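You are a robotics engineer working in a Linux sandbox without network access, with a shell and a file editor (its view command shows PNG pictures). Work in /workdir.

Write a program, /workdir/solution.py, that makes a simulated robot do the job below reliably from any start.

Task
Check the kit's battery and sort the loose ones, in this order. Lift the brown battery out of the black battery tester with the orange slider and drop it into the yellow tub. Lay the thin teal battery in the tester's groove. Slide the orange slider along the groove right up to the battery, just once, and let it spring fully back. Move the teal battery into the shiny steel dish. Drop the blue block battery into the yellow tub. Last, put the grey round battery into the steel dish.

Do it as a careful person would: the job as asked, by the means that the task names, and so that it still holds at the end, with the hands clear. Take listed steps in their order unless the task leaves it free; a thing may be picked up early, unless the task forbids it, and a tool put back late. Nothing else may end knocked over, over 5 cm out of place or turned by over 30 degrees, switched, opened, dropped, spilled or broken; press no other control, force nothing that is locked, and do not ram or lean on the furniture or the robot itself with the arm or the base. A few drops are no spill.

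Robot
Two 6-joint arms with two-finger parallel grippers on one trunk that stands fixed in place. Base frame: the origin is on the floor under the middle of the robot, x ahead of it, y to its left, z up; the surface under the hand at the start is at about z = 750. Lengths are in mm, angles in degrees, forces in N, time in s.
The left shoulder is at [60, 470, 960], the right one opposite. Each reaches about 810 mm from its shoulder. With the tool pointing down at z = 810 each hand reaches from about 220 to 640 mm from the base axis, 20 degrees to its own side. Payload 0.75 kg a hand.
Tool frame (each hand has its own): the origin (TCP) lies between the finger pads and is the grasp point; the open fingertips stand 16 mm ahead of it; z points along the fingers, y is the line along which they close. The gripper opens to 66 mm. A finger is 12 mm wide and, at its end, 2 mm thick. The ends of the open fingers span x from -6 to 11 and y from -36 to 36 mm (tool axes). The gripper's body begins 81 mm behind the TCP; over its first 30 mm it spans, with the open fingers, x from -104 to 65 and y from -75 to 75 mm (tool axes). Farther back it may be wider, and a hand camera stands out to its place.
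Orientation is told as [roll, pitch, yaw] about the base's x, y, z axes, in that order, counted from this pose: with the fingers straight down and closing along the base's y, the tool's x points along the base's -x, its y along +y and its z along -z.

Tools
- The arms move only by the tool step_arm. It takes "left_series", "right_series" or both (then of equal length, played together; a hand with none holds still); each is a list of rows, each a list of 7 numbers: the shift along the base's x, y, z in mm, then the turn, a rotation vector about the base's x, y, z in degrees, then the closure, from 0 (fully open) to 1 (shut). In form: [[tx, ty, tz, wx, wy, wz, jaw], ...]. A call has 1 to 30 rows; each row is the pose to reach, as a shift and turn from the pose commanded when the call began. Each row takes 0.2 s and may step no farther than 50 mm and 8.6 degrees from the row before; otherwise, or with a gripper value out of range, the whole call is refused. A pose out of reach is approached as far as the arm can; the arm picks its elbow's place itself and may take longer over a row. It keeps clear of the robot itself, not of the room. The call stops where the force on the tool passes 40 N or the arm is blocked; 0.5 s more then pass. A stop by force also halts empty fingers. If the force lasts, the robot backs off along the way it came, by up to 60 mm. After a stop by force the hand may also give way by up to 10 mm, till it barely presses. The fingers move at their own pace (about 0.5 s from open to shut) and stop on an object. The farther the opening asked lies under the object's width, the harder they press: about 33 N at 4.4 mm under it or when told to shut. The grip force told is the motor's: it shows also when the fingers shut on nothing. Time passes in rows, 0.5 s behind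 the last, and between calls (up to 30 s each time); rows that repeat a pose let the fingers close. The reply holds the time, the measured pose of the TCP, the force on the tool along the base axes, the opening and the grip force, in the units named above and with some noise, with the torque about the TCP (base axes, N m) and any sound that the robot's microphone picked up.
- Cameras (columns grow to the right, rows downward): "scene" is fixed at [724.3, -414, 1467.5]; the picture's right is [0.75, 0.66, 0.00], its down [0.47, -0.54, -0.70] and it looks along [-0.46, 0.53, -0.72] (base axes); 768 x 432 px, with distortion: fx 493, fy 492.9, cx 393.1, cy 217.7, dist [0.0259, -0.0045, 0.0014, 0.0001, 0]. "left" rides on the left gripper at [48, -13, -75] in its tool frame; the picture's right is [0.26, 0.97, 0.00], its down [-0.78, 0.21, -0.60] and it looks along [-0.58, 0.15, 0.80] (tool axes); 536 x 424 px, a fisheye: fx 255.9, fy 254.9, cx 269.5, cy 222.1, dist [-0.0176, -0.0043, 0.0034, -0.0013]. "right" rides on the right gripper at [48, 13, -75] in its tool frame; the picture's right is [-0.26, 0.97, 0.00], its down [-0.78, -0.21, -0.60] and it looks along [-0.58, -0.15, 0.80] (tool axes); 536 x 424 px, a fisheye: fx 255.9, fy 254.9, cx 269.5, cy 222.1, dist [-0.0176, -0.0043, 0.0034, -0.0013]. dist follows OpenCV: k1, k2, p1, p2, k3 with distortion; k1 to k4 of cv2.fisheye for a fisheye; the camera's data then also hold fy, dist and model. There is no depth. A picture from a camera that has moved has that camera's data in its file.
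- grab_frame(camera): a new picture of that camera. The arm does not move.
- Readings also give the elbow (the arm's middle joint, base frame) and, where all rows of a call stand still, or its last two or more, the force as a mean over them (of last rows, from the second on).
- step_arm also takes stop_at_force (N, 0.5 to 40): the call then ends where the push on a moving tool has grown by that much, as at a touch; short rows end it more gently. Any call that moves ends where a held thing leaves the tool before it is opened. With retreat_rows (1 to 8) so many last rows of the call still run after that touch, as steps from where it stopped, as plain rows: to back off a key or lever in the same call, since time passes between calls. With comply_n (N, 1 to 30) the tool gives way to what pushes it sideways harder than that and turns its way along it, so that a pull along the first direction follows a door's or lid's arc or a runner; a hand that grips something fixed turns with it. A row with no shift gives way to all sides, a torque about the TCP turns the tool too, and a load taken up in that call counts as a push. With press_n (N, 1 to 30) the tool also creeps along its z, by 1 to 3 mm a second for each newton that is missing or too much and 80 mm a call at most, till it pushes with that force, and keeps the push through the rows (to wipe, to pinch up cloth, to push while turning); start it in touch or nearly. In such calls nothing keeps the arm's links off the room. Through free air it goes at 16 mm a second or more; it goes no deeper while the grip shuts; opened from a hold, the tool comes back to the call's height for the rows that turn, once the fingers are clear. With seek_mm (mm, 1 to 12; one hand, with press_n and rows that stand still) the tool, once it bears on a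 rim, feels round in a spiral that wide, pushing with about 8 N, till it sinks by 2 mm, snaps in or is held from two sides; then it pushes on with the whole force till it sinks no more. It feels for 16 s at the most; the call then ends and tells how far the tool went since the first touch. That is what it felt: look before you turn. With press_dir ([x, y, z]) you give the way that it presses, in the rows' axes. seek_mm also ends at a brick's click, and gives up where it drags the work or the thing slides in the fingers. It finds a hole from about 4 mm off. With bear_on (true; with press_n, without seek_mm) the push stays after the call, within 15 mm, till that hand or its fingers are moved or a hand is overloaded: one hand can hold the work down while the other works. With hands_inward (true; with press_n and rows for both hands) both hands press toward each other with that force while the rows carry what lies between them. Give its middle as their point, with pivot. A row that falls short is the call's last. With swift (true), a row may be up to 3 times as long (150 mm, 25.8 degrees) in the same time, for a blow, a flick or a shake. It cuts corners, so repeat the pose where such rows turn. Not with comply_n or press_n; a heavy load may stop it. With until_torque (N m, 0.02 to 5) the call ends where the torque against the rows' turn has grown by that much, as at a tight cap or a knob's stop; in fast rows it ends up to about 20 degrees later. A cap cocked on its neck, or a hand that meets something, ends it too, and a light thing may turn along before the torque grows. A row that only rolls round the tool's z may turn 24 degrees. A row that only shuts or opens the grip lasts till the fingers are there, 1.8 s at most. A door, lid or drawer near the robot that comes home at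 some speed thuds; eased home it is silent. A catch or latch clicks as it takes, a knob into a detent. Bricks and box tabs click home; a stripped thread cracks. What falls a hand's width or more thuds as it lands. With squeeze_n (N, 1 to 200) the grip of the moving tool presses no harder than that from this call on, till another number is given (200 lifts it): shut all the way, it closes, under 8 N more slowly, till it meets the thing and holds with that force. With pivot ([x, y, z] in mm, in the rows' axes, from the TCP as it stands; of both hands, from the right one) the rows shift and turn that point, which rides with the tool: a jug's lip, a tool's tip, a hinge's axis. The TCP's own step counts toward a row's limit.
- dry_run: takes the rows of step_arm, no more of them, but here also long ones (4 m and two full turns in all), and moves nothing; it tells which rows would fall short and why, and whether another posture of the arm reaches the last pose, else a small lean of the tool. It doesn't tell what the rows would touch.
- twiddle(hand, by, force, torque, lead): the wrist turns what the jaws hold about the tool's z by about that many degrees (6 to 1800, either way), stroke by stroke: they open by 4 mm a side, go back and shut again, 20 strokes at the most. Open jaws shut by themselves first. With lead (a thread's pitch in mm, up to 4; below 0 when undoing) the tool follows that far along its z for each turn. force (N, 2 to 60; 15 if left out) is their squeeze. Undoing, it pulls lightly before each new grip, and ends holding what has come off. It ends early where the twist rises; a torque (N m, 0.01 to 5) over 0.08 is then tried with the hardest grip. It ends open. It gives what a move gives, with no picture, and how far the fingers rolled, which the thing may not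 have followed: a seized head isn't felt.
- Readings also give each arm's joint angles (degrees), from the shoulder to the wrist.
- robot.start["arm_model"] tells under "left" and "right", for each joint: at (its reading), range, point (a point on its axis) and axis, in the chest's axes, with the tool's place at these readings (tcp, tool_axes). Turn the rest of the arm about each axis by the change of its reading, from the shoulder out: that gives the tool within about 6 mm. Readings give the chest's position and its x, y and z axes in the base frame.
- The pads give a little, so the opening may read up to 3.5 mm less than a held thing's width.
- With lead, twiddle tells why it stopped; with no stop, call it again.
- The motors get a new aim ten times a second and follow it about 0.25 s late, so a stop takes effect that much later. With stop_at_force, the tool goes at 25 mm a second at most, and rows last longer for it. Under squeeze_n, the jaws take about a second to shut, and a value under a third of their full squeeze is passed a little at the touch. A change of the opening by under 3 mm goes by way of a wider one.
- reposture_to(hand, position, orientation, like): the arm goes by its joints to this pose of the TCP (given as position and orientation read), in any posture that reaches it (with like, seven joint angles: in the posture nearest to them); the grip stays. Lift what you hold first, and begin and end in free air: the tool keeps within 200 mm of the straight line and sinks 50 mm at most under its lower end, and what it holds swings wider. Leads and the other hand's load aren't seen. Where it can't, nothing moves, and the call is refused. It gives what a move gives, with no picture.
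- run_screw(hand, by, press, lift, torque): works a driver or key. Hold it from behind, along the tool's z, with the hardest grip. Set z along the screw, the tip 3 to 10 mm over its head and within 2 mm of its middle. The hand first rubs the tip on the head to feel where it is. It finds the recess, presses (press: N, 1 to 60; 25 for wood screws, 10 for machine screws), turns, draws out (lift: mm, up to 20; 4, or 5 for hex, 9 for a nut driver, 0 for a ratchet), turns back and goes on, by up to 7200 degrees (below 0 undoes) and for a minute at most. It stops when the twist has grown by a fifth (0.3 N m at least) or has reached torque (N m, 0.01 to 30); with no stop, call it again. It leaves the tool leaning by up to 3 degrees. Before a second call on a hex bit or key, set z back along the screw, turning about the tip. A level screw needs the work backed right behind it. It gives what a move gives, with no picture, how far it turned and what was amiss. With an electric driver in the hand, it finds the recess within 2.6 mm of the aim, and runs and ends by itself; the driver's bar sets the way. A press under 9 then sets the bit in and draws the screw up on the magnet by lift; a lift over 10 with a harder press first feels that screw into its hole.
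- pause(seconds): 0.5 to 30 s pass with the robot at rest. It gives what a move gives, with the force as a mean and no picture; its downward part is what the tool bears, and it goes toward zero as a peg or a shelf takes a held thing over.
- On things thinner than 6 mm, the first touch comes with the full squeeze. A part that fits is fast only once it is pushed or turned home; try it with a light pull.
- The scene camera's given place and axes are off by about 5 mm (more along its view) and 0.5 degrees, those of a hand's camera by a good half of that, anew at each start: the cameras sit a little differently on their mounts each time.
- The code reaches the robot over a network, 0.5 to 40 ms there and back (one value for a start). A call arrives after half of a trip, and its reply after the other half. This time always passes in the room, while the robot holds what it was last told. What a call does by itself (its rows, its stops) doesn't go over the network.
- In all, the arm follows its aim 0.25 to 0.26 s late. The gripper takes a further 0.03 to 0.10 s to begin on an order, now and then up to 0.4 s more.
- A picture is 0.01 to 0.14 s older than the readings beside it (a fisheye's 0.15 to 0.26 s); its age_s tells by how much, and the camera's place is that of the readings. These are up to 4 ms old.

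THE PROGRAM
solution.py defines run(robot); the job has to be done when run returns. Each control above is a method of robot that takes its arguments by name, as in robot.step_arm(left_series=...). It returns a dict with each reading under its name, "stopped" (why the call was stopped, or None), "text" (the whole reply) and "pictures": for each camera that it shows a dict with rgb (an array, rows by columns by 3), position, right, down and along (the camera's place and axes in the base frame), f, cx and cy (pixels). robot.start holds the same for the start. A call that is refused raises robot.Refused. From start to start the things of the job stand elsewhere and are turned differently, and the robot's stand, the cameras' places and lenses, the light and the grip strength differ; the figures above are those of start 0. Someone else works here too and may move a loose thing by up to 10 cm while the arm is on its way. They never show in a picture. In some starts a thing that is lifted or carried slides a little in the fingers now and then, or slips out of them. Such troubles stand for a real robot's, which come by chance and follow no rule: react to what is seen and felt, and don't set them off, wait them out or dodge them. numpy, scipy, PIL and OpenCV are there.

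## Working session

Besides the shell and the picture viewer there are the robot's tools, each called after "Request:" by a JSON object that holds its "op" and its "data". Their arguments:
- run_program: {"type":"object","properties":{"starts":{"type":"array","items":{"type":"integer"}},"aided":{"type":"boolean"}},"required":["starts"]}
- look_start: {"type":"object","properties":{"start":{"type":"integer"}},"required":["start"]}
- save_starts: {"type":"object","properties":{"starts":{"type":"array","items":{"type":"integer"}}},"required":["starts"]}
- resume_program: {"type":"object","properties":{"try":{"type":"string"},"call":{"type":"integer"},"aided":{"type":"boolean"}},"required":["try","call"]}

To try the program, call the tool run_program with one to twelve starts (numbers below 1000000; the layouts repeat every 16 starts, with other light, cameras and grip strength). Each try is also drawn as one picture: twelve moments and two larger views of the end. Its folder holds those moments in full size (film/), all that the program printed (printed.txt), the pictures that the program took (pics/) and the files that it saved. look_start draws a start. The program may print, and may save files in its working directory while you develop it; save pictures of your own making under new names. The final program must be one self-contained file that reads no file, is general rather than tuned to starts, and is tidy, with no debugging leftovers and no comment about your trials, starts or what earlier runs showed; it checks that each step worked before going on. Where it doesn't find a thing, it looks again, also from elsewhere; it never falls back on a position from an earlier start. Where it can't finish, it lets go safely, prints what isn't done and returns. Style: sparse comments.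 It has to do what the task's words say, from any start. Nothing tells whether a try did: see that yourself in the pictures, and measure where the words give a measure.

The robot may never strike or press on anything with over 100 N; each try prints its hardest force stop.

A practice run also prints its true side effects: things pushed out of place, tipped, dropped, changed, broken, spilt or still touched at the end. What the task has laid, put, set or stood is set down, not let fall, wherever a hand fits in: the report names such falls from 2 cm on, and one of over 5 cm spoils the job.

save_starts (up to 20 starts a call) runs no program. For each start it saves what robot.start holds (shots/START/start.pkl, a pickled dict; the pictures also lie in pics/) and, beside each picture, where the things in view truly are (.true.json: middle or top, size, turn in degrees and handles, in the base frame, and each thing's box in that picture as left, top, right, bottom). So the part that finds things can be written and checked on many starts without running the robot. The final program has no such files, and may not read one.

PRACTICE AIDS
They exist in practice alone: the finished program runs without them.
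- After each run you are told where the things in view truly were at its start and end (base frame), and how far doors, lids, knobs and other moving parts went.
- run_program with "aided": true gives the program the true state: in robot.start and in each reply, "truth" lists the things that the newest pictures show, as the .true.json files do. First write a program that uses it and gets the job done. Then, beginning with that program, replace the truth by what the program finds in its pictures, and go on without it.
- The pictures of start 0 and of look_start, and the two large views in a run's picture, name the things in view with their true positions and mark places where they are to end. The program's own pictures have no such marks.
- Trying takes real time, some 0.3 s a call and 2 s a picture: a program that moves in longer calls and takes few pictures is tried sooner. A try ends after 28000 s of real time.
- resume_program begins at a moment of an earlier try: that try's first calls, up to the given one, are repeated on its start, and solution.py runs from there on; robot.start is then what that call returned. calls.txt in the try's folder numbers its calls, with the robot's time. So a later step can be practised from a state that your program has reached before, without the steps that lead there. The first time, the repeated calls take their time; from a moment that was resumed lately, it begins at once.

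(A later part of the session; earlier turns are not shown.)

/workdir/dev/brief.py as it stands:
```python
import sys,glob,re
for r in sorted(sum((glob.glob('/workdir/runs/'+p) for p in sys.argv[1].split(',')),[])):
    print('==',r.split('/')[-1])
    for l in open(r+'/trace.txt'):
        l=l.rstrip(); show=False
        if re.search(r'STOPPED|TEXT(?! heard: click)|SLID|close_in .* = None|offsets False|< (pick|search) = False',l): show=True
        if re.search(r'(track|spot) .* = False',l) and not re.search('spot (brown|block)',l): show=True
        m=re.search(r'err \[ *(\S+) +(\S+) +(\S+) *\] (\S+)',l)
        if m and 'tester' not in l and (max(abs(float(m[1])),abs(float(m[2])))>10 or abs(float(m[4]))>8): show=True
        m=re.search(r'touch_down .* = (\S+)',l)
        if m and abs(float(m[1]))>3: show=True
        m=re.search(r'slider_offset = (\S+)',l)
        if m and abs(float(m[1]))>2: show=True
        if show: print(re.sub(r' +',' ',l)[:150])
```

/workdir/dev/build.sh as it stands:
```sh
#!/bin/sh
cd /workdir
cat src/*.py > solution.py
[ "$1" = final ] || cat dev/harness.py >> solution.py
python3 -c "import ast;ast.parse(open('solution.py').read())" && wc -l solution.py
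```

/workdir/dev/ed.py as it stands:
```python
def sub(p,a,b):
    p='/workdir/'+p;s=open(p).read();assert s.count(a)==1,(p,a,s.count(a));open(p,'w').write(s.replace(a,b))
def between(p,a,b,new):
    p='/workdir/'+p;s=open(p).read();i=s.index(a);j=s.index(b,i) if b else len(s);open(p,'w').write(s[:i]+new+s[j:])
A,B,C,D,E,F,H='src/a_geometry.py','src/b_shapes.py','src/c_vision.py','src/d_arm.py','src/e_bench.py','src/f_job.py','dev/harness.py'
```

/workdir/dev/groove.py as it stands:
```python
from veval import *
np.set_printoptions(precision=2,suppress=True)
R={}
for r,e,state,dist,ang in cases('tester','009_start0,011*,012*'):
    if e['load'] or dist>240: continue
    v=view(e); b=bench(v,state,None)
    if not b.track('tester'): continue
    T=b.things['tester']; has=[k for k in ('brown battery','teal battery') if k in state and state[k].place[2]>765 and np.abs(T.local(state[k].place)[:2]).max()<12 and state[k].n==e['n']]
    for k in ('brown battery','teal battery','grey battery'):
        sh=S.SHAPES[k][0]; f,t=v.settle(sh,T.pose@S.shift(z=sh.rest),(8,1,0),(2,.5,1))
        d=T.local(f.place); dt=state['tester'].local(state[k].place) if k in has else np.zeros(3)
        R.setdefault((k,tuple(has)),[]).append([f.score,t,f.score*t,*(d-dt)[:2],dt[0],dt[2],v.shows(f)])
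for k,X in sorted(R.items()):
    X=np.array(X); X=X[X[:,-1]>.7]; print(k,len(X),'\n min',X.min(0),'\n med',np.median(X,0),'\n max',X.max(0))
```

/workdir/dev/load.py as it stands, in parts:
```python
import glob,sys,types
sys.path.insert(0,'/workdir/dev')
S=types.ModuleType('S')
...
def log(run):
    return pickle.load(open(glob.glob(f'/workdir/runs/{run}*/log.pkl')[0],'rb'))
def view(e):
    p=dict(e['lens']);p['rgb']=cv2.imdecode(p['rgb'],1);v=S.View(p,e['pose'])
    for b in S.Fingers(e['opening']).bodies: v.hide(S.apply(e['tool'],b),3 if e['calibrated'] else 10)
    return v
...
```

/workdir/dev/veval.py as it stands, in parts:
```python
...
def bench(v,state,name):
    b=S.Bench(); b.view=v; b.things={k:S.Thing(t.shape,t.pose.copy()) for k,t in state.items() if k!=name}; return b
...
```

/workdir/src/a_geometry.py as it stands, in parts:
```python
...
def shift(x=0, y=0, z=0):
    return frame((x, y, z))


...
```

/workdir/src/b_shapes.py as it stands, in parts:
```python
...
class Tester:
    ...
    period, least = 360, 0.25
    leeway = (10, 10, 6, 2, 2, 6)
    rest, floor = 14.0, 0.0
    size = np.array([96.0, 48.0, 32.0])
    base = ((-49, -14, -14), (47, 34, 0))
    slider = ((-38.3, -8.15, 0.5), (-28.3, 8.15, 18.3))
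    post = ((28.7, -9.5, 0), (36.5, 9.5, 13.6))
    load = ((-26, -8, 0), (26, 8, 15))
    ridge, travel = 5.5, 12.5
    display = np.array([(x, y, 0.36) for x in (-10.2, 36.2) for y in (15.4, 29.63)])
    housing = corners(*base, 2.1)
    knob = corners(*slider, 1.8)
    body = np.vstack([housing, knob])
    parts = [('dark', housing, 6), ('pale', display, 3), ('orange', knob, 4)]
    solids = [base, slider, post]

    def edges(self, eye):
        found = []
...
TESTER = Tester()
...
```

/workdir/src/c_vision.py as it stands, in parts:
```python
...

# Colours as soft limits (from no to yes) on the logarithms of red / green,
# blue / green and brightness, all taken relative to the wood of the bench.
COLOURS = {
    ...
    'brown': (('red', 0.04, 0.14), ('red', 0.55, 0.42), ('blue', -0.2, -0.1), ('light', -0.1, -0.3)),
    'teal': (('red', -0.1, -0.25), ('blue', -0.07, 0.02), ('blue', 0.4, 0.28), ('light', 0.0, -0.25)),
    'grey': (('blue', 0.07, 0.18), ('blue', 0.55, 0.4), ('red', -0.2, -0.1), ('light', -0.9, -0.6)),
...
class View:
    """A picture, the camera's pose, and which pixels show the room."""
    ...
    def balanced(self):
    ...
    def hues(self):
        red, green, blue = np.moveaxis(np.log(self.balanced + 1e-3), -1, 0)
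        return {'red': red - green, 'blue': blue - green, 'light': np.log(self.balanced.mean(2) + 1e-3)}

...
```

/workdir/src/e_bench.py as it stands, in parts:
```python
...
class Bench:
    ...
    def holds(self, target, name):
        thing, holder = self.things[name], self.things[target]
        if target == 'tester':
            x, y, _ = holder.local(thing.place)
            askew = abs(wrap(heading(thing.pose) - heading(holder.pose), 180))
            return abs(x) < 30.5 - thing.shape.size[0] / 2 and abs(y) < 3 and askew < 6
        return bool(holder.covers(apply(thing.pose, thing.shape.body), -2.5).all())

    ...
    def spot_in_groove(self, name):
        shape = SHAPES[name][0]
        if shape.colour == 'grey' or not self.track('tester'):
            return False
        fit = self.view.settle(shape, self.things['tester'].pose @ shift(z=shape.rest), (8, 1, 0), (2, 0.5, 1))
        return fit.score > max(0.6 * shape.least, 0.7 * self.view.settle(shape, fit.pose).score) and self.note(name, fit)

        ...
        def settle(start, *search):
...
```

View /tmp/a.png

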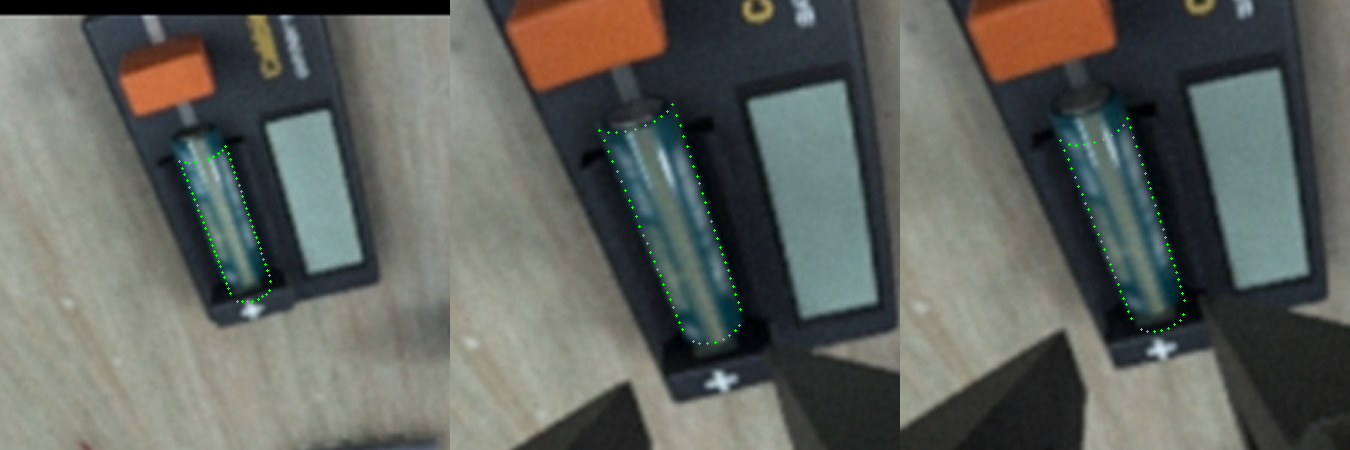

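```bash
cd /workdir; cat > /tmp/e.py <<'EOF'
import sys; sys.path.insert(0,'/workdir/dev')
from ed import *
sub(C,"'teal': (('red', -0.1, -0.25), ('blue', -0.07, 0.02), ('blue', 0.4, 0.28), ('light', 0.0, -0.25)),",
      "'teal': (('red', -0.1, -0.22), ('green', 0.02, 0.14), ('blue', -0.07, 0.02), ('blue', 0.4, 0.28),\n             ('light', 0.0, -0.25)),")
sub(C,"""        return {'red': red - green, 'blue': blue - green, 'light': np.log(self.balanced.mean(2) + 1e-3)}""",
"""        return {'red': red - green, 'blue': blue - green, 'green': 2 * green - red - blue,
                'light': np.log(self.balanced.mean(2) + 1e-3)}""")
sub(C,"""# Colours as soft limits (from no to yes) on the logarithms of red / green,
# blue / green and brightness, all taken relative to the wood of the bench.""","""# Colours as soft limits (from no to yes) on View.hues: logarithms of the colour
# ratios and of the brightness, all taken relative to the wood of the bench.""")
sub(E,"""        fit = self.view.settle(shape, self.things['tester'].pose @ shift(z=shape.rest), (8, 1, 0), (2, 0.5, 1))
""","""        fit = self.view.settle(shape, self.things['tester'].pose @ shift(z=shape.rest), (8, 1, 0), (1, 0.5, 1),
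                               lambda steps: 0.02 * np.maximum(0, np.abs(steps[:, 0]) + shape.half - TESTER.room))
""")
sub(B,"    ridge, travel = 5.5, 12.5\n","    ridge, room, travel = 5.5, 28.0, 12.5\n")
sub(E,"abs(x) < 30.5 - thing.shape.size[0] / 2 and","abs(x) + thing.shape.size[0] / 2 < TESTER.room + 3 and")
EOF
python3 /tmp/e.py; sed -i "s/'009_start0,011\*,012\*'/sys.argv[1]/; s/f,t=v.settle(sh,T.pose@S.shift(z=sh.rest),(8,1,0),(2,.5,1))/f=v.settle(sh,T.pose@S.shift(z=sh.rest),(8,1,0),(1,.5,1),lambda s:0.02*np.maximum(0,np.abs(s[:,0])+sh.half-28)); t=v.settle(sh,f.pose).score/" dev/groove.py; sed -i "s/\[f.score,t,f.score\*t,/[f.score,f.score\/t,/; s/'teal battery','grey battery'):/'teal battery'):/" dev/groove.py; (python3 dev/groove.py '014*,015*' > /tmp/h1.txt & python3 dev/veval.py teal '014*,015*' 10 > /tmp/h2.txt; wait); cat /tmp/h1.txt /tmp/h2.txt; dev/build.sh
```

```text
('brown battery', ()) 6 
 min [-0.03  -inf -3.5  -2.    0.    0.    0.87] 
 med [0.02 0.65 0.   1.37 0.   0.   1.  ] 
 max [0.02 2.29 5.5  2.   0.   0.   1.  ]
('brown battery', ('brown battery',)) 17 
 min [ 0.28  0.97 -0.5  -0.25  0.    7.    0.83] 
 med [0.32 1.   0.   0.   0.   7.   1.  ] 
 max [0.38 1.07 1.   0.25 0.   7.   1.  ]
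('brown battery', ('teal battery',)) 64 
 min [-0.     nan -5.   -1.75  0.    0.    0.74] 
 med [ 0.03   nan -2.5  -1.25  0.    0.    1.  ] 
 max [0.06  nan 5.5  1.5  0.   0.   1.  ]
('teal battery', ()) 6 
 min [-0.     nan -7.   -2.    0.    0.    0.92] 
 med [ 0.     nan -5.   -0.37  0.    0.    1.  ] 
 max [0.  nan 6.5 1.5 0.  0.  1. ]
('teal battery', ('brown battery',)) 17 
 min [-0.     nan -6.5  -1.75  0.    0.    0.81] 
 med [ 0.     nan -3.   -1.25  0.    0.    1.  ] 
 max [ 0.   nan -1.5  1.5  0.   0.   1. ]
('teal battery', ('teal battery',)) 64 
 min [ 0.45  0.9  -2.   -1.52 -3.    5.    0.92] 
 med [ 0.59  0.99  0.5  -0.12  6.    5.    1.  ] 
 max [0.71 1.02 1.5  1.   7.   5.   1.  ]
0 014s0 64 d208 a35 spot [-1.7  4.5  0.2 -0.5] 0.52 track [-0.9  4.4  0.2 -0. ]
1 014s0 87 d190 a31 spot [ 2.1  4.4  0.2 -0.5] 0.58 track [ 2.2  4.4  0.8 -0.3]
2 014s0 89 d188 a36 spot [ 2.5  4.9  0.2 -1.5] 0.57 track [ 2.1  4.8  0.6 -0.2]
3 014s0 93 d125 a31 spot [ 2.7  4.9  0.2 -1. ] 0.57 track [ 2.7  4.8  0.1 -0.3]
4 014s0 97 d94 a30 spot [ 2.7  4.   0.2 -2. ] 0.58 track [ 3.   3.9 -0.1 -1.7]
5 014s0 99 d95 a26 spot [1.9 4.3 0.2 0. ] 0.59 track [ 2.1  4.   0.2 -1.6]
6 014s0 104 d191 a33 spot [ 1.8  5.4  0.2 -0.5] 0.65 track [ 1.9  5.5  0.3 -0.4]
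7 014s0 112 d128 a21 spot [-6.9 -2.5  0.2 -2. ] 0.60 track [ 1.5 -2.5  0.2  1.7]
8 014s1 101 d194 a33 spot [-0.6 -4.5  0.2 -0.5] 0.63 track [-0.  -3.4  0.2 -1.3]
9 015s0 60 d205 a28 spot [-0.8  4.5  0.2 -1. ] 0.51 track [-0.4  4.3  0.2 -0.5]
spot n 116 miss 0 wrong 0 mean [ 0.3  2.  -0.2 -0.2] sd [1.9 4.  0.8 0.9] max [ 6.9 10.3  1.8  3. ]
track n 116 miss 2 wrong 0 mean [ 0.8  1.7  0.1 -0.2] sd [1.6 3.8 0.3 1.2] max [ 4.9 10.1  1.1  4.5]
scores [0.29, 0.47, 0.51, 0.57] time 0.62
1479 solution.py/workdir/dev/groove.py:12: RuntimeWarning: invalid value encountered in scalar divide
  R.setdefault((k,tuple(has)),[]).append([f.score,f.score/t,*(d-dt)[:2],dt[0],dt[2],v.shows(f)])
/workdir/dev/groove.py:12: RuntimeWarning: divide by zero encountered in scalar divide
  R.setdefault((k,tuple(has)),[]).append([f.score,f.score/t,*(d-dt)[:2],dt[0],dt[2],v.shows(f)])
```

Request:
{"op": "run_program", "data": {"starts": [3,7,9,10,11,12], "aided": true}}

```text
start 3: the program ran to its end; ended at 314 s after 177 calls; force stops 0; side effects: none; picture: runs/018_start3/film.png
truly, at the start (base frame, mm): double-a battery middle [370.0, 61.0, 771.0], turned -90.0 degrees; spent battery tub middle [345.0, -130.0, 785.0], turned -90.0 degrees; triple-a battery middle [549.0, 124.0, 755.0], turned -90.0 degrees; tester groove top [370.0, 61.0, 764.0], turned -90.0 degrees; tester slider middle [370.0, 28.0, 773.0], slid to -0.0 (shut 0.0, open 14.0); steel parts dish middle [559.0, 8.0, 758.0], turned -116.0 degrees; block battery middle [309.0, 138.0, 774.0], turned -127.0 degrees; rechargeable battery middle [382.0, 299.0, 757.0], turned -99.0 degrees; double-a battery middle [325.0, -130.0, 760.0], turned -82.0 degrees; triple-a battery middle [368.0,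 -124.0, 758.0], turned -86.0 degrees; triple-a battery middle [348.0, -133.0, 758.0], turned -99.0 degrees; battery tester middle [360.0, 60.0, 764.0], turned -90.0 degrees; drilled plywood offcut middle [465.0, -212.0, 754.0], turned -8.0 degrees; red holder lead middle [476.0, 186.0, 751.0]; test jig middle [595.0, -145.0, 764.0], turned -94.0 degrees; sprung jaw middle [601.0, -174.0, 767.0], slid to -0.0 (shut 0.0, open 3.0)
truly, at the end (base frame, mm): double-a battery middle [325.0, -119.0, 760.0], turned -93.0 degrees; spent battery tub middle [345.0, -130.0, 785.0], turned -90.0 degrees; triple-a battery middle [558.0, 28.0, 757.0], turned -27.0 degrees; tester groove top [380.0, 63.0, 764.0], turned -91.0 degrees; tester slider middle [379.0, 30.0, 773.0], slid to -0.0 (shut 0.0, open 14.0); steel parts dish middle [560.0, 10.0, 758.0], turned -116.0 degrees; block battery middle [351.0, -156.0, 772.0], turned 11.0 degrees; rechargeable battery middle [542.0, -8.0, 759.0], turned -26.0 degrees; microfibre cloth middle [292.0, -532.0, 753.0], its own corners [[189.0, -425.0, 753.0], [183.0, -629.0, 753.0], [389.0, -636.0, 753.0], [395.0, -431.0, 754.0]], 100% lying open; sponge middle [480.0, -460.0, 766.0]; dynamo crank middle [457.0, 687.0, 818.0], turned to 0.0 degrees (shut 0.0, open 360.0); red motor lead middle [501.0, 291.0, 751.0]; black motor lead middle [501.0, 285.0, 751.0]; hand dynamo middle [460.0, 720.0, 773.0], turned -95.0 degrees; large pulley middle [515.0, 256.0, 751.0], turned -103.0 degrees; round motor middle [546.0, 283.0, 756.0], turned -90.0 degrees
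truly, parts that move: tester slider slides from 0 (shut) to 14 (open) mm: -0 at the start, -0 to 12.5 on the way, -0 at the end; sprung jaw slides from 0 (shut) to 3 (open) mm: -0 at the start, -0 to -0 on the way, -0 at the end; dynamo crank turns from 0 (shut) to 360 (open) degrees: 0 at the start, 0 to 0 on the way, 0 at the end; connector lever eight turns from 0 (shut) to 16 (open) degrees: -0 at the start, -0 to -0 on the way, -0 at the end; connector lever seven turns from 0 (shut) to 16 (open) degrees: -0 at the start, -0 to -0 on the way, -0 at the end; connector lever five turns from 0 (shut) to 16 (open) degrees: -0 at the start, -0 to -0 on the way, -0 at the end; connector lever six turns from 0 (shut) to 16 (open) degrees: -0 at the start, -0 to -0 on the way, -0 at the end; holder second spring slides from 0 (shut) to 9 (open) mm: -0 at the start, -0 to -0 on the way, -0 at the end

start 7: the program ran to its end; ended at 369 s after 202 calls; force stops 0; side effects: none; picture: runs/018_start7/film.png
truly, at the start (base frame, mm): double-a battery middle [370.0, 61.0, 771.0], turned -90.0 degrees; spent battery tub middle [345.0, -130.0, 785.0], turned -90.0 degrees; triple-a battery middle [549.0, 124.0, 755.0], turned -90.0 degrees; tester groove top [370.0, 61.0, 764.0], turned -90.0 degrees; tester slider middle [370.0, 28.0, 773.0], slid to -0.0 (shut 0.0, open 14.0); steel parts dish middle [472.0, -113.0, 758.0], turned 114.0 degrees; block battery middle [293.0, 166.0, 774.0], turned 169.0 degrees; rechargeable battery middle [350.0, 233.0, 757.0], turned 10.0 degrees; double-a battery middle [325.0, -130.0, 760.0], turned -82.0 degrees; triple-a battery middle [368.0, -124.0, 758.0], turned -86.0 degrees; triple-a battery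 middle [348.0, -133.0, 758.0], turned -99.0 degrees; battery tester middle [360.0, 60.0, 764.0], turned -90.0 degrees; red holder lead middle [476.0, 186.0, 751.0]; black motor lead middle [501.0, 285.0, 751.0]; drilled plywood offcut middle [465.0, -212.0, 754.0], turned -8.0 degrees; large pulley middle [515.0, 256.0, 751.0], turned -103.0 degrees
truly, at the end (base frame, mm): double-a battery middle [326.0, -127.0, 760.0], turned -82.0 degrees; spent battery tub middle [345.0, -130.0, 785.0], turned -90.0 degrees; triple-a battery middle [492.0, -125.0, 757.0], turned -125.0 degrees; tester groove top [379.0, 68.0, 764.0], turned -87.0 degrees; tester slider middle [381.0, 35.0, 773.0], slid to -0.0 (shut 0.0, open 14.0); steel parts dish middle [476.0, -111.0, 758.0], turned 114.0 degrees; block battery middle [350.0, -142.0, 777.0], turned 114.0 degrees; rechargeable battery middle [461.0, -95.0, 759.0], turned -96.0 degrees; microfibre cloth middle [292.0, -532.0, 753.0], its own corners [[189.0, -425.0, 753.0], [183.0, -629.0, 753.0], [389.0, -636.0, 753.0], [395.0, -431.0, 754.0]], 100% lying open; sponge middle [480.0, -460.0, 766.0]; dynamo crank middle [457.0, 687.0, 818.0], turned to 0.0 degrees (shut 0.0, open 360.0); propeller middle [589.0, 571.0, 810.0], turned -82.0 degrees; black motor lead middle [501.0, 285.0, 751.0]; hand dynamo middle [460.0, 720.0, 773.0], turned -95.0 degrees; fan switch middle [613.0, 477.0, 776.0], turned to -14.0 degrees (shut -14.0, open 14.0); black panel lead middle [586.0, 405.0, 751.0]
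truly, parts that move: tester slider slides from 0 (shut) to 14 (open) mm: -0 at the start, -0 to 12.5 on the way, -0 at the end; dynamo crank turns from 0 (shut) to 360 (open) degrees: 0 at the start, 0 to 0 on the way, 0 at the end; sprung jaw slides from 0 (shut) to 3 (open) mm: -0 at the start, -0 to -0 on the way, -0 at the end; connector lever six turns from 0 (shut) to 16 (open) degrees: -0 at the start, -0 to -0 on the way, -0 at the end; connector lever seven turns from 0 (shut) to 16 (open) degrees: -0 at the start, -0 to -0 on the way, -0 at the end; connector lever five turns from 0 (shut) to 16 (open) degrees: -0 at the start, -0 to -0 on the way, -0 at the end; connector lever eight turns from 0 (shut) to 16 (open) degrees: -0 at the start, -0 to -0 on the way, -0 at the end; fan switch turns from -14 (shut) to 14 (open) degrees: -14 at the start, -14 to -14 on the way, -14 at the end

start 9: the program ran to its end; ended at 304 s after 175 calls; force stops 0; side effects: none; picture: runs/018_start9/film.png
truly, at the start (base frame, mm): double-a battery middle [370.0, 61.0, 771.0], turned -90.0 degrees; spent battery tub middle [345.0, -130.0, 785.0], turned -90.0 degrees; triple-a battery middle [549.0, 124.0, 755.0], turned -90.0 degrees; tester groove top [370.0, 61.0, 764.0], turned -90.0 degrees; tester slider middle [370.0, 28.0, 773.0], slid to -0.0 (shut 0.0, open 14.0); steel parts dish middle [513.0, 4.0, 758.0], turned -133.0 degrees; block battery middle [262.0, 175.0, 774.0], turned 45.0 degrees; rechargeable battery middle [374.0, 194.0, 757.0], turned -110.0 degrees; double-a battery middle [325.0, -130.0, 760.0], turned -82.0 degrees; triple-a battery middle [348.0, -133.0, 758.0], turned -99.0 degrees; triple-a battery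 middle [368.0, -124.0, 758.0], turned -86.0 degrees; red holder lead middle [476.0, 186.0, 751.0]; black motor lead middle [501.0, 285.0, 751.0]; battery tester middle [360.0, 60.0, 764.0], turned -90.0 degrees; red motor lead middle [501.0, 291.0, 751.0]; large pulley middle [515.0, 256.0, 751.0], turned -103.0 degrees
truly, at the end (base frame, mm): double-a battery middle [326.0, -121.0, 760.0], turned -94.0 degrees; spent battery tub middle [345.0, -130.0, 785.0], turned -90.0 degrees; triple-a battery middle [522.0, 21.0, 757.0], turned -43.0 degrees; tester groove top [376.0, 65.0, 764.0], turned -90.0 degrees; tester slider middle [376.0, 31.0, 773.0], slid to -0.0 (shut 0.0, open 14.0); steel parts dish middle [515.0, -1.0, 758.0], turned -133.0 degrees; block battery middle [343.0, -140.0, 770.0], turned -94.0 degrees; rechargeable battery middle [509.0, -13.0, 759.0], turned -73.0 degrees; microfibre cloth middle [292.0, -532.0, 753.0], its own corners [[189.0, -425.0, 753.0], [183.0, -629.0, 753.0], [389.0, -636.0, 753.0], [395.0, -431.0, 754.0]], 100% lying open; sponge middle [480.0, -460.0, 766.0]; red motor lead middle [501.0, 291.0, 751.0]; black motor lead middle [501.0, 285.0, 751.0]; drilled plywood offcut middle [465.0, -212.0, 754.0], turned -8.0 degrees; large pulley middle [515.0, 256.0, 751.0], turned -103.0 degrees; round motor middle [546.0, 283.0, 756.0], turned -90.0 degrees; drive belt middle [520.0, 256.0, 751.0]
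truly, parts that move: tester slider slides from 0 (shut) to 14 (open) mm: -0 at the start, -0 to 12.5 on the way, -0 at the end; dynamo crank turns from 0 (shut) to 360 (open) degrees: 0 at the start, 0 to 0 on the way, 0 at the end; connector lever seven turns from 0 (shut) to 16 (open) degrees: -0 at the start, -0 to -0 on the way, -0 at the end; connector lever five turns from 0 (shut) to 16 (open) degrees: -0 at the start, -0 to -0 on the way, -0 at the end; connector lever eight turns from 0 (shut) to 16 (open) degrees: -0 at the start, -0 to -0 on the way, -0 at the end; holder second spring slides from 0 (shut) to 9 (open) mm: -0 at the start, -0 to -0 on the way, -0 at the end; connector lever six turns from 0 (shut) to 16 (open) degrees: -0 at the start, -0 to -0 on the way, -0 at the end; sprung jaw slides from 0 (shut) to 3 (open) mm: -0 at the start, -0 to -0 on the way, -0 at the end

start 10: the program ran to its end; ended at 473 s after 237 calls; force stops 0; side effects: none; picture: runs/018_start10/film.png
truly, at the start (base frame, mm): double-a battery middle [370.0, 61.0, 771.0], turned -90.0 degrees; spent battery tub middle [345.0, -130.0, 785.0], turned -90.0 degrees; triple-a battery middle [549.0, 124.0, 755.0], turned -90.0 degrees; tester groove top [370.0, 61.0, 764.0], turned -90.0 degrees; tester slider middle [370.0, 28.0, 773.0], slid to -0.0 (shut 0.0, open 14.0); steel parts dish middle [527.0, -1.0, 758.0], turned -91.0 degrees; block battery middle [288.0, 175.0, 774.0], turned -19.0 degrees; rechargeable battery middle [341.0, 313.0, 757.0], turned -169.0 degrees; double-a battery middle [325.0, -130.0, 760.0], turned -82.0 degrees; triple-a battery middle [348.0, -133.0, 758.0], turned -99.0 degrees; triple-a battery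 middle [368.0, -124.0, 758.0], turned -86.0 degrees; battery tester middle [360.0, 60.0, 764.0], turned -90.0 degrees; drilled plywood offcut middle [465.0, -212.0, 754.0], turned -8.0 degrees; red holder lead middle [476.0, 186.0, 751.0]; black motor lead middle [501.0, 285.0, 751.0]; large pulley middle [515.0, 256.0, 751.0], turned -103.0 degrees
truly, at the end (base frame, mm): double-a battery middle [325.0, -125.0, 760.0], turned -87.0 degrees; spent battery tub middle [345.0, -129.0, 785.0], turned -90.0 degrees; triple-a battery middle [529.0, 17.0, 757.0], turned -31.0 degrees; tester groove top [380.0, 64.0, 764.0], turned -90.0 degrees; tester slider middle [380.0, 31.0, 773.0], slid to -0.0 (shut 0.0, open 14.0); steel parts dish middle [529.0, -3.0, 758.0], turned -91.0 degrees; block battery middle [364.0, -117.0, 767.0], turned -23.0 degrees; rechargeable battery middle [304.0, 199.0, 757.0], turned 91.0 degrees; microfibre cloth middle [292.0, -532.0, 753.0], its own corners [[189.0, -425.0, 753.0], [183.0, -629.0, 753.0], [389.0, -636.0, 753.0], [395.0, -431.0, 754.0]], 100% lying open; sponge middle [480.0, -460.0, 766.0]; dynamo crank middle [457.0, 687.0, 818.0], turned to 0.0 degrees (shut 0.0, open 360.0); propeller middle [589.0, 571.0, 810.0], turned -82.0 degrees; red motor lead middle [501.0, 291.0, 751.0]; black motor lead middle [501.0, 285.0, 751.0]; hand dynamo middle [460.0, 720.0, 773.0], turned -95.0 degrees; fan switch middle [613.0, 477.0, 776.0], turned to -14.0 degrees (shut -14.0, open 14.0)
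truly, parts that move: tester slider slides from 0 (shut) to 14 (open) mm: -0 at the start, -0 to 12.5 on the way, -0 at the end; dynamo crank turns from 0 (shut) to 360 (open) degrees: 0 at the start, 0 to 0 on the way, 0 at the end; connector lever seven turns from 0 (shut) to 16 (open) degrees: -0 at the start, -0 to -0 on the way, -0 at the end; connector lever five turns from 0 (shut) to 16 (open) degrees: -0 at the start, -0 to -0 on the way, -0 at the end; connector lever eight turns from 0 (shut) to 16 (open) degrees: -0 at the start, -0 to -0 on the way, -0 at the end; holder second spring slides from 0 (shut) to 9 (open) mm: -0 at the start, -0 to -0 on the way, -0 at the end; fan switch turns from -14 (shut) to 14 (open) degrees: -14 at the start, -14 to -14 on the way, -14 at the end; connector lever six turns from 0 (shut) to 16 (open) degrees: -0 at the start, -0 to -0 on the way, -0 at the end
Stopped: the hand does not come to rest over the dish. Not done: put the grey battery into the dish.

start 11: the program ran to its end; ended at 345 s after 202 calls; force stops 0; side effects: none; picture: runs/018_start11/film.png
truly, at the start (base frame, mm): double-a battery middle [370.0, 111.0, 771.0], turned -90.0 degrees; spent battery tub middle [345.0, -80.0, 785.0], turned -90.0 degrees; triple-a battery middle [549.0, 174.0, 755.0], turned -90.0 degrees; tester groove top [370.0, 111.0, 764.0], turned -90.0 degrees; tester slider middle [370.0, 78.0, 773.0], slid to -0.0 (shut 0.0, open 14.0); steel parts dish middle [569.0, 59.0, 758.0], turned 74.0 degrees; block battery middle [307.0, 214.0, 774.0], turned 102.0 degrees; rechargeable battery middle [351.0, 249.0, 757.0], turned 103.0 degrees; double-a battery middle [325.0, -80.0, 760.0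], turned -82.0 degrees; triple-a battery middle [348.0, -83.0, 758.0], turned -99.0 degrees; triple-a battery middle [368.0, -74.0, 758.0], turned -86.0 degrees; red motor lead middle [501.0, 341.0, 751.0]; black motor lead middle [501.0, 335.0, 751.0]; large pulley middle [515.0, 306.0, 751.0], turned -103.0 degrees; round motor middle [546.0, 334.0, 756.0], turned -90.0 degrees; drive belt middle [520.0, 306.0, 751.0]
truly, at the end (base frame, mm): double-a battery middle [323.0, -76.0, 760.0], turned -90.0 degrees; spent battery tub middle [345.0, -80.0, 785.0], turned -90.0 degrees; triple-a battery middle [567.0, 80.0, 757.0], turned -16.0 degrees; tester groove top [377.0, 123.0, 764.0], turned -89.0 degrees; tester slider middle [378.0, 90.0, 773.0], slid to -0.0 (shut 0.0, open 14.0); steel parts dish middle [571.0, 58.0, 758.0], turned 74.0 degrees; block battery middle [354.0, -94.0, 768.0], turned 90.0 degrees; rechargeable battery middle [567.0, 37.0, 759.0], turned 134.0 degrees; microfibre cloth middle [292.0, -482.0, 753.0], its own corners [[189.0, -375.0, 753.0], [183.0, -579.0, 753.0], [389.0, -586.0, 753.0], [395.0, -381.0, 754.0]], 100% lying open; sponge middle [480.0, -410.0, 766.0]; red motor lead middle [501.0, 341.0, 751.0]; black motor lead middle [501.0, 335.0, 751.0]; large pulley middle [515.0, 306.0, 751.0], turned -103.0 degrees; drive belt middle [520.0, 306.0, 751.0]; round motor middle [546.0, 334.0, 756.0], turned -90.0 degrees; red holder lead middle [476.0, 236.0, 751.0]
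truly, parts that move: tester slider slides from 0 (shut) to 14 (open) mm: -0 at the start, -0 to 12 on the way, -0 at the end; dynamo crank turns from 0 (shut) to 360 (open) degrees: 0 at the start, 0 to 0 on the way, 0 at the end; connector lever seven turns from 0 (shut) to 16 (open) degrees: -0 at the start, -0 to -0 on the way, -0 at the end; connector lever five turns from 0 (shut) to 16 (open) degrees: -0 at the start, -0 to -0 on the way, -0 at the end; connector lever eight turns from 0 (shut) to 16 (open) degrees: -0 at the start, -0 to -0 on the way, -0 at the end; holder second spring slides from 0 (shut) to 9 (open) mm: -0 at the start, -0 to -0 on the way, -0 at the end; connector lever six turns from 0 (shut) to 16 (open) degrees: -0 at the start, -0 to -0 on the way, -0 at the end; connector lever three turns from 0 (shut) to 16 (open) degrees: -0 at the start, -0 to -0 on the way, -0 at the end

start 12: the program ran to its end; ended at 392 s after 218 calls; force stops 0; side effects: none; picture: runs/018_start12/film.png
truly, at the start (base frame, mm): double-a battery middle [370.0, 11.0, 771.0], turned -90.0 degrees; spent battery tub middle [345.0, -180.0, 785.0], turned -90.0 degrees; triple-a battery middle [549.0, 74.0, 755.0], turned -90.0 degrees; tester groove top [370.0, 11.0, 764.0], turned -90.0 degrees; tester slider middle [370.0, -22.0, 773.0], slid to -0.0 (shut 0.0, open 14.0); steel parts dish middle [461.0, -135.0, 758.0], turned -104.0 degrees; block battery middle [308.0, 98.0, 774.0], turned 33.0 degrees; rechargeable battery middle [369.0, 256.0, 757.0], turned -46.0 degrees; red holder lead middle [476.0, 136.0, 751.0]; black motor lead middle [501.0, 235.0, 751.0]; red motor lead middle [501.0, 241.0, 751.0]; large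 pulley middle [515.0, 206.0, 751.0], turned -103.0 degrees; drive belt middle [520.0, 206.0, 751.0]; black holder lead middle [505.0, 114.0, 751.0]; holder second spring middle [538.0, 140.0, 758.0], slid to -0.0 (shut 0.0, open 9.0); battery tester middle [360.0, 10.0, 764.0], turned -90.0 degrees
truly, at the end (base frame, mm): double-a battery middle [326.0, -179.0, 760.0], turned -89.0 degrees; spent battery tub middle [345.0, -180.0, 785.0], turned -90.0 degrees; triple-a battery middle [457.0, -111.0, 757.0], turned -133.0 degrees; tester groove top [375.0, 19.0, 764.0], turned -90.0 degrees; tester slider middle [375.0, -15.0, 773.0], slid to -0.0 (shut 0.0, open 14.0); steel parts dish middle [460.0, -132.0, 758.0], turned -103.0 degrees; block battery middle [356.0, -186.0, 772.0], turned 1.0 degrees; rechargeable battery middle [470.0, -155.0, 759.0], turned -133.0 degrees; microfibre cloth middle [292.0, -582.0, 753.0], its own corners [[189.0, -475.0, 753.0], [183.0, -679.0, 753.0], [389.0, -686.0, 753.0], [395.0, -481.0, 754.0]], 100% lying open; dynamo crank middle [457.0, 637.0, 818.0], turned to 0.0 degrees (shut 0.0, open 360.0); sponge middle [480.0, -510.0, 766.0]; propeller middle [589.0, 521.0, 810.0], turned -82.0 degrees; hand dynamo middle [460.0, 670.0, 773.0], turned -95.0 degrees; drilled plywood offcut middle [465.0, -262.0, 754.0], turned -8.0 degrees; double-a battery middle [311.0, -182.0, 760.0], turned -86.0 degrees; triple-a battery middle [382.0, -173.0, 758.0], turned -89.0 degrees
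truly, parts that move: tester slider slides from 0 (shut) to 14 (open) mm: -0 at the start, -0 to 12.5 on the way, -0 at the end; holder second spring slides from 0 (shut) to 9 (open) mm: -0 at the start, -0 to -0 on the way, -0 at the end; dynamo crank turns from 0 (shut) to 360 (open) degrees: 0 at the start, 0 to 0 on the way, 0 at the end; fan switch turns from -14 (shut) to 14 (open) degrees: -14 at the start, -14 to -14 on the way, -14 at the end; connector lever seven turns from 0 (shut) to 16 (open) degrees: -0 at the start, -0 to -0 on the way, -0 at the end; connector lever five turns from 0 (shut) to 16 (open) degrees: -0 at the start, -0 to -0 on the way, -0 at the end; connector lever eight turns from 0 (shut) to 16 (open) degrees: -0 at the start, -0 to -0 on the way, -0 at the end; sprung jaw slides from 0 (shut) to 3 (open) mm: -0 at the start, -0 to -0 on the way, -0 at the end
```

```bash
cd /workdir; python3 dev/brief.py '018*'
```

```text
== 018_start10
 192.7 #113 track dish = False [0.0s]
 207.3 #123 track dish = False [0.1s]
 207.3 #123 track dish = False [0.0s]
 207.3 #123 spot teal battery = False [0.5s]
 295.0 #173 track dish = False [0.0s]
 295.0 #173 spot dish = False [0.2s]
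 304.1 #177 track dish = False [0.0s]
 304.1 #177 track teal battery = False [0.0s]
 304.1 #177 track dish = False [0.0s]
 304.1 #177 spot teal battery = False [0.5s]
 315.9 #180 track dish = False [0.0s]
 315.9 #180 spot dish = False [0.3s]
 325.1 #184 track dish = False [0.0s]
 325.1 #184 track teal battery = False [0.0s]
 325.1 #184 track dish = False [0.0s]
 325.1 #184 spot teal battery = False [0.5s]
 336.7 #187 track dish = False [0.0s]
 336.7 #187 spot dish = False [0.3s]
 346.0 #191 track dish = False [0.0s]
 346.0 #191 track teal battery = False [0.0s]
 346.0 #191 track dish = False [0.0s]
 346.0 #191 spot teal battery = False [0.4s]
 357.3 #194 track dish = False [0.0s]
 357.3 #194 spot dish = False [0.2s]
 365.6 #198 track dish = False [0.0s]
 365.6 #198 track teal battery = False [0.0s]
 365.6 #198 track dish = False [0.0s]
 365.6 #198 spot teal battery = False [0.5s]
 377.5 #201 track dish = False [0.0s]
 377.5 #201 spot dish = False [0.3s]
 386.8 #205 track dish = False [0.0s]
 386.8 #205 track teal battery = False [0.0s]
 386.8 #205 track dish = False [0.0s]
 386.8 #205 spot teal battery = False [0.4s]
 398.1 #208 track dish = False [0.0s]
 398.1 #208 spot dish = False [0.3s]
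 407.5 #212 track dish = False [0.0s]
 407.5 #212 track teal battery = False [0.0s]
 407.5 #212 track dish = False [0.0s]
 407.5 #212 spot teal battery = False [0.4s]
 418.4 #215 track dish = False [0.0s]
 418.4 #215 spot dish = False [0.3s]
 427.5 #219 track dish = False [0.0s]
 427.5 #219 track teal battery = False [0.0s]
 427.5 #219 track dish = False [0.0s]
 427.5 #219 spot teal battery = False [0.4s]
 438.9 #222 track dish = False [0.0s]
 438.9 #222 spot dish = False [0.2s]
 446.9 #226 track dish = False [0.0s]
 446.9 #226 track teal battery = False [0.0s]
 446.9 #226 track dish = False [0.0s]
 446.9 #226 spot teal battery = False [0.5s]
== 018_start11
 202.1 #125 track block battery = True <[309.7 213.2 770.4] [113. 0. -0.]>0.61 err [ 2.7 -0.8 -3.6] 11 [0.1s]
== 018_start12
 205.6 #117 track dish = False [0.0s]
 220.5 #127 track dish = False [0.1s]
 280.0 #159 track grey battery = False [0.1s]
 283.8 #161 close_in grey battery = None [0.1s]
 283.8 #161 < pick = False
 289.8 #163 track grey battery = False [0.1s]
 289.8 #163 spot grey battery = False [1.1s]
 292.3 #165 spot grey battery = False [0.8s]
== 018_start3
 74.8 #33 track block battery = True <[314.3 149.5 768.3] [68. 0. -0.]>0.84 err [ 5.3 11.5 -5.7] 15 [0.0s]
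== 018_start7
== 018_start9
 187.8 #111 SLID 3.499999999999993
 198.8 #118 touch_down <[518.4 22.9 774.4] [-45. -14. -14.]> = 3.08 [ 2. -1.1 3.1 -0.2 -0.3 0.1] [0.0s]
 289.2 #169 touch_down <[498. -15. 768.3] [-77. -15. -17.]> = 4.22 [ 2. -2.5 4.2 -0.5 -0.1 0. ] [0.0s]
```

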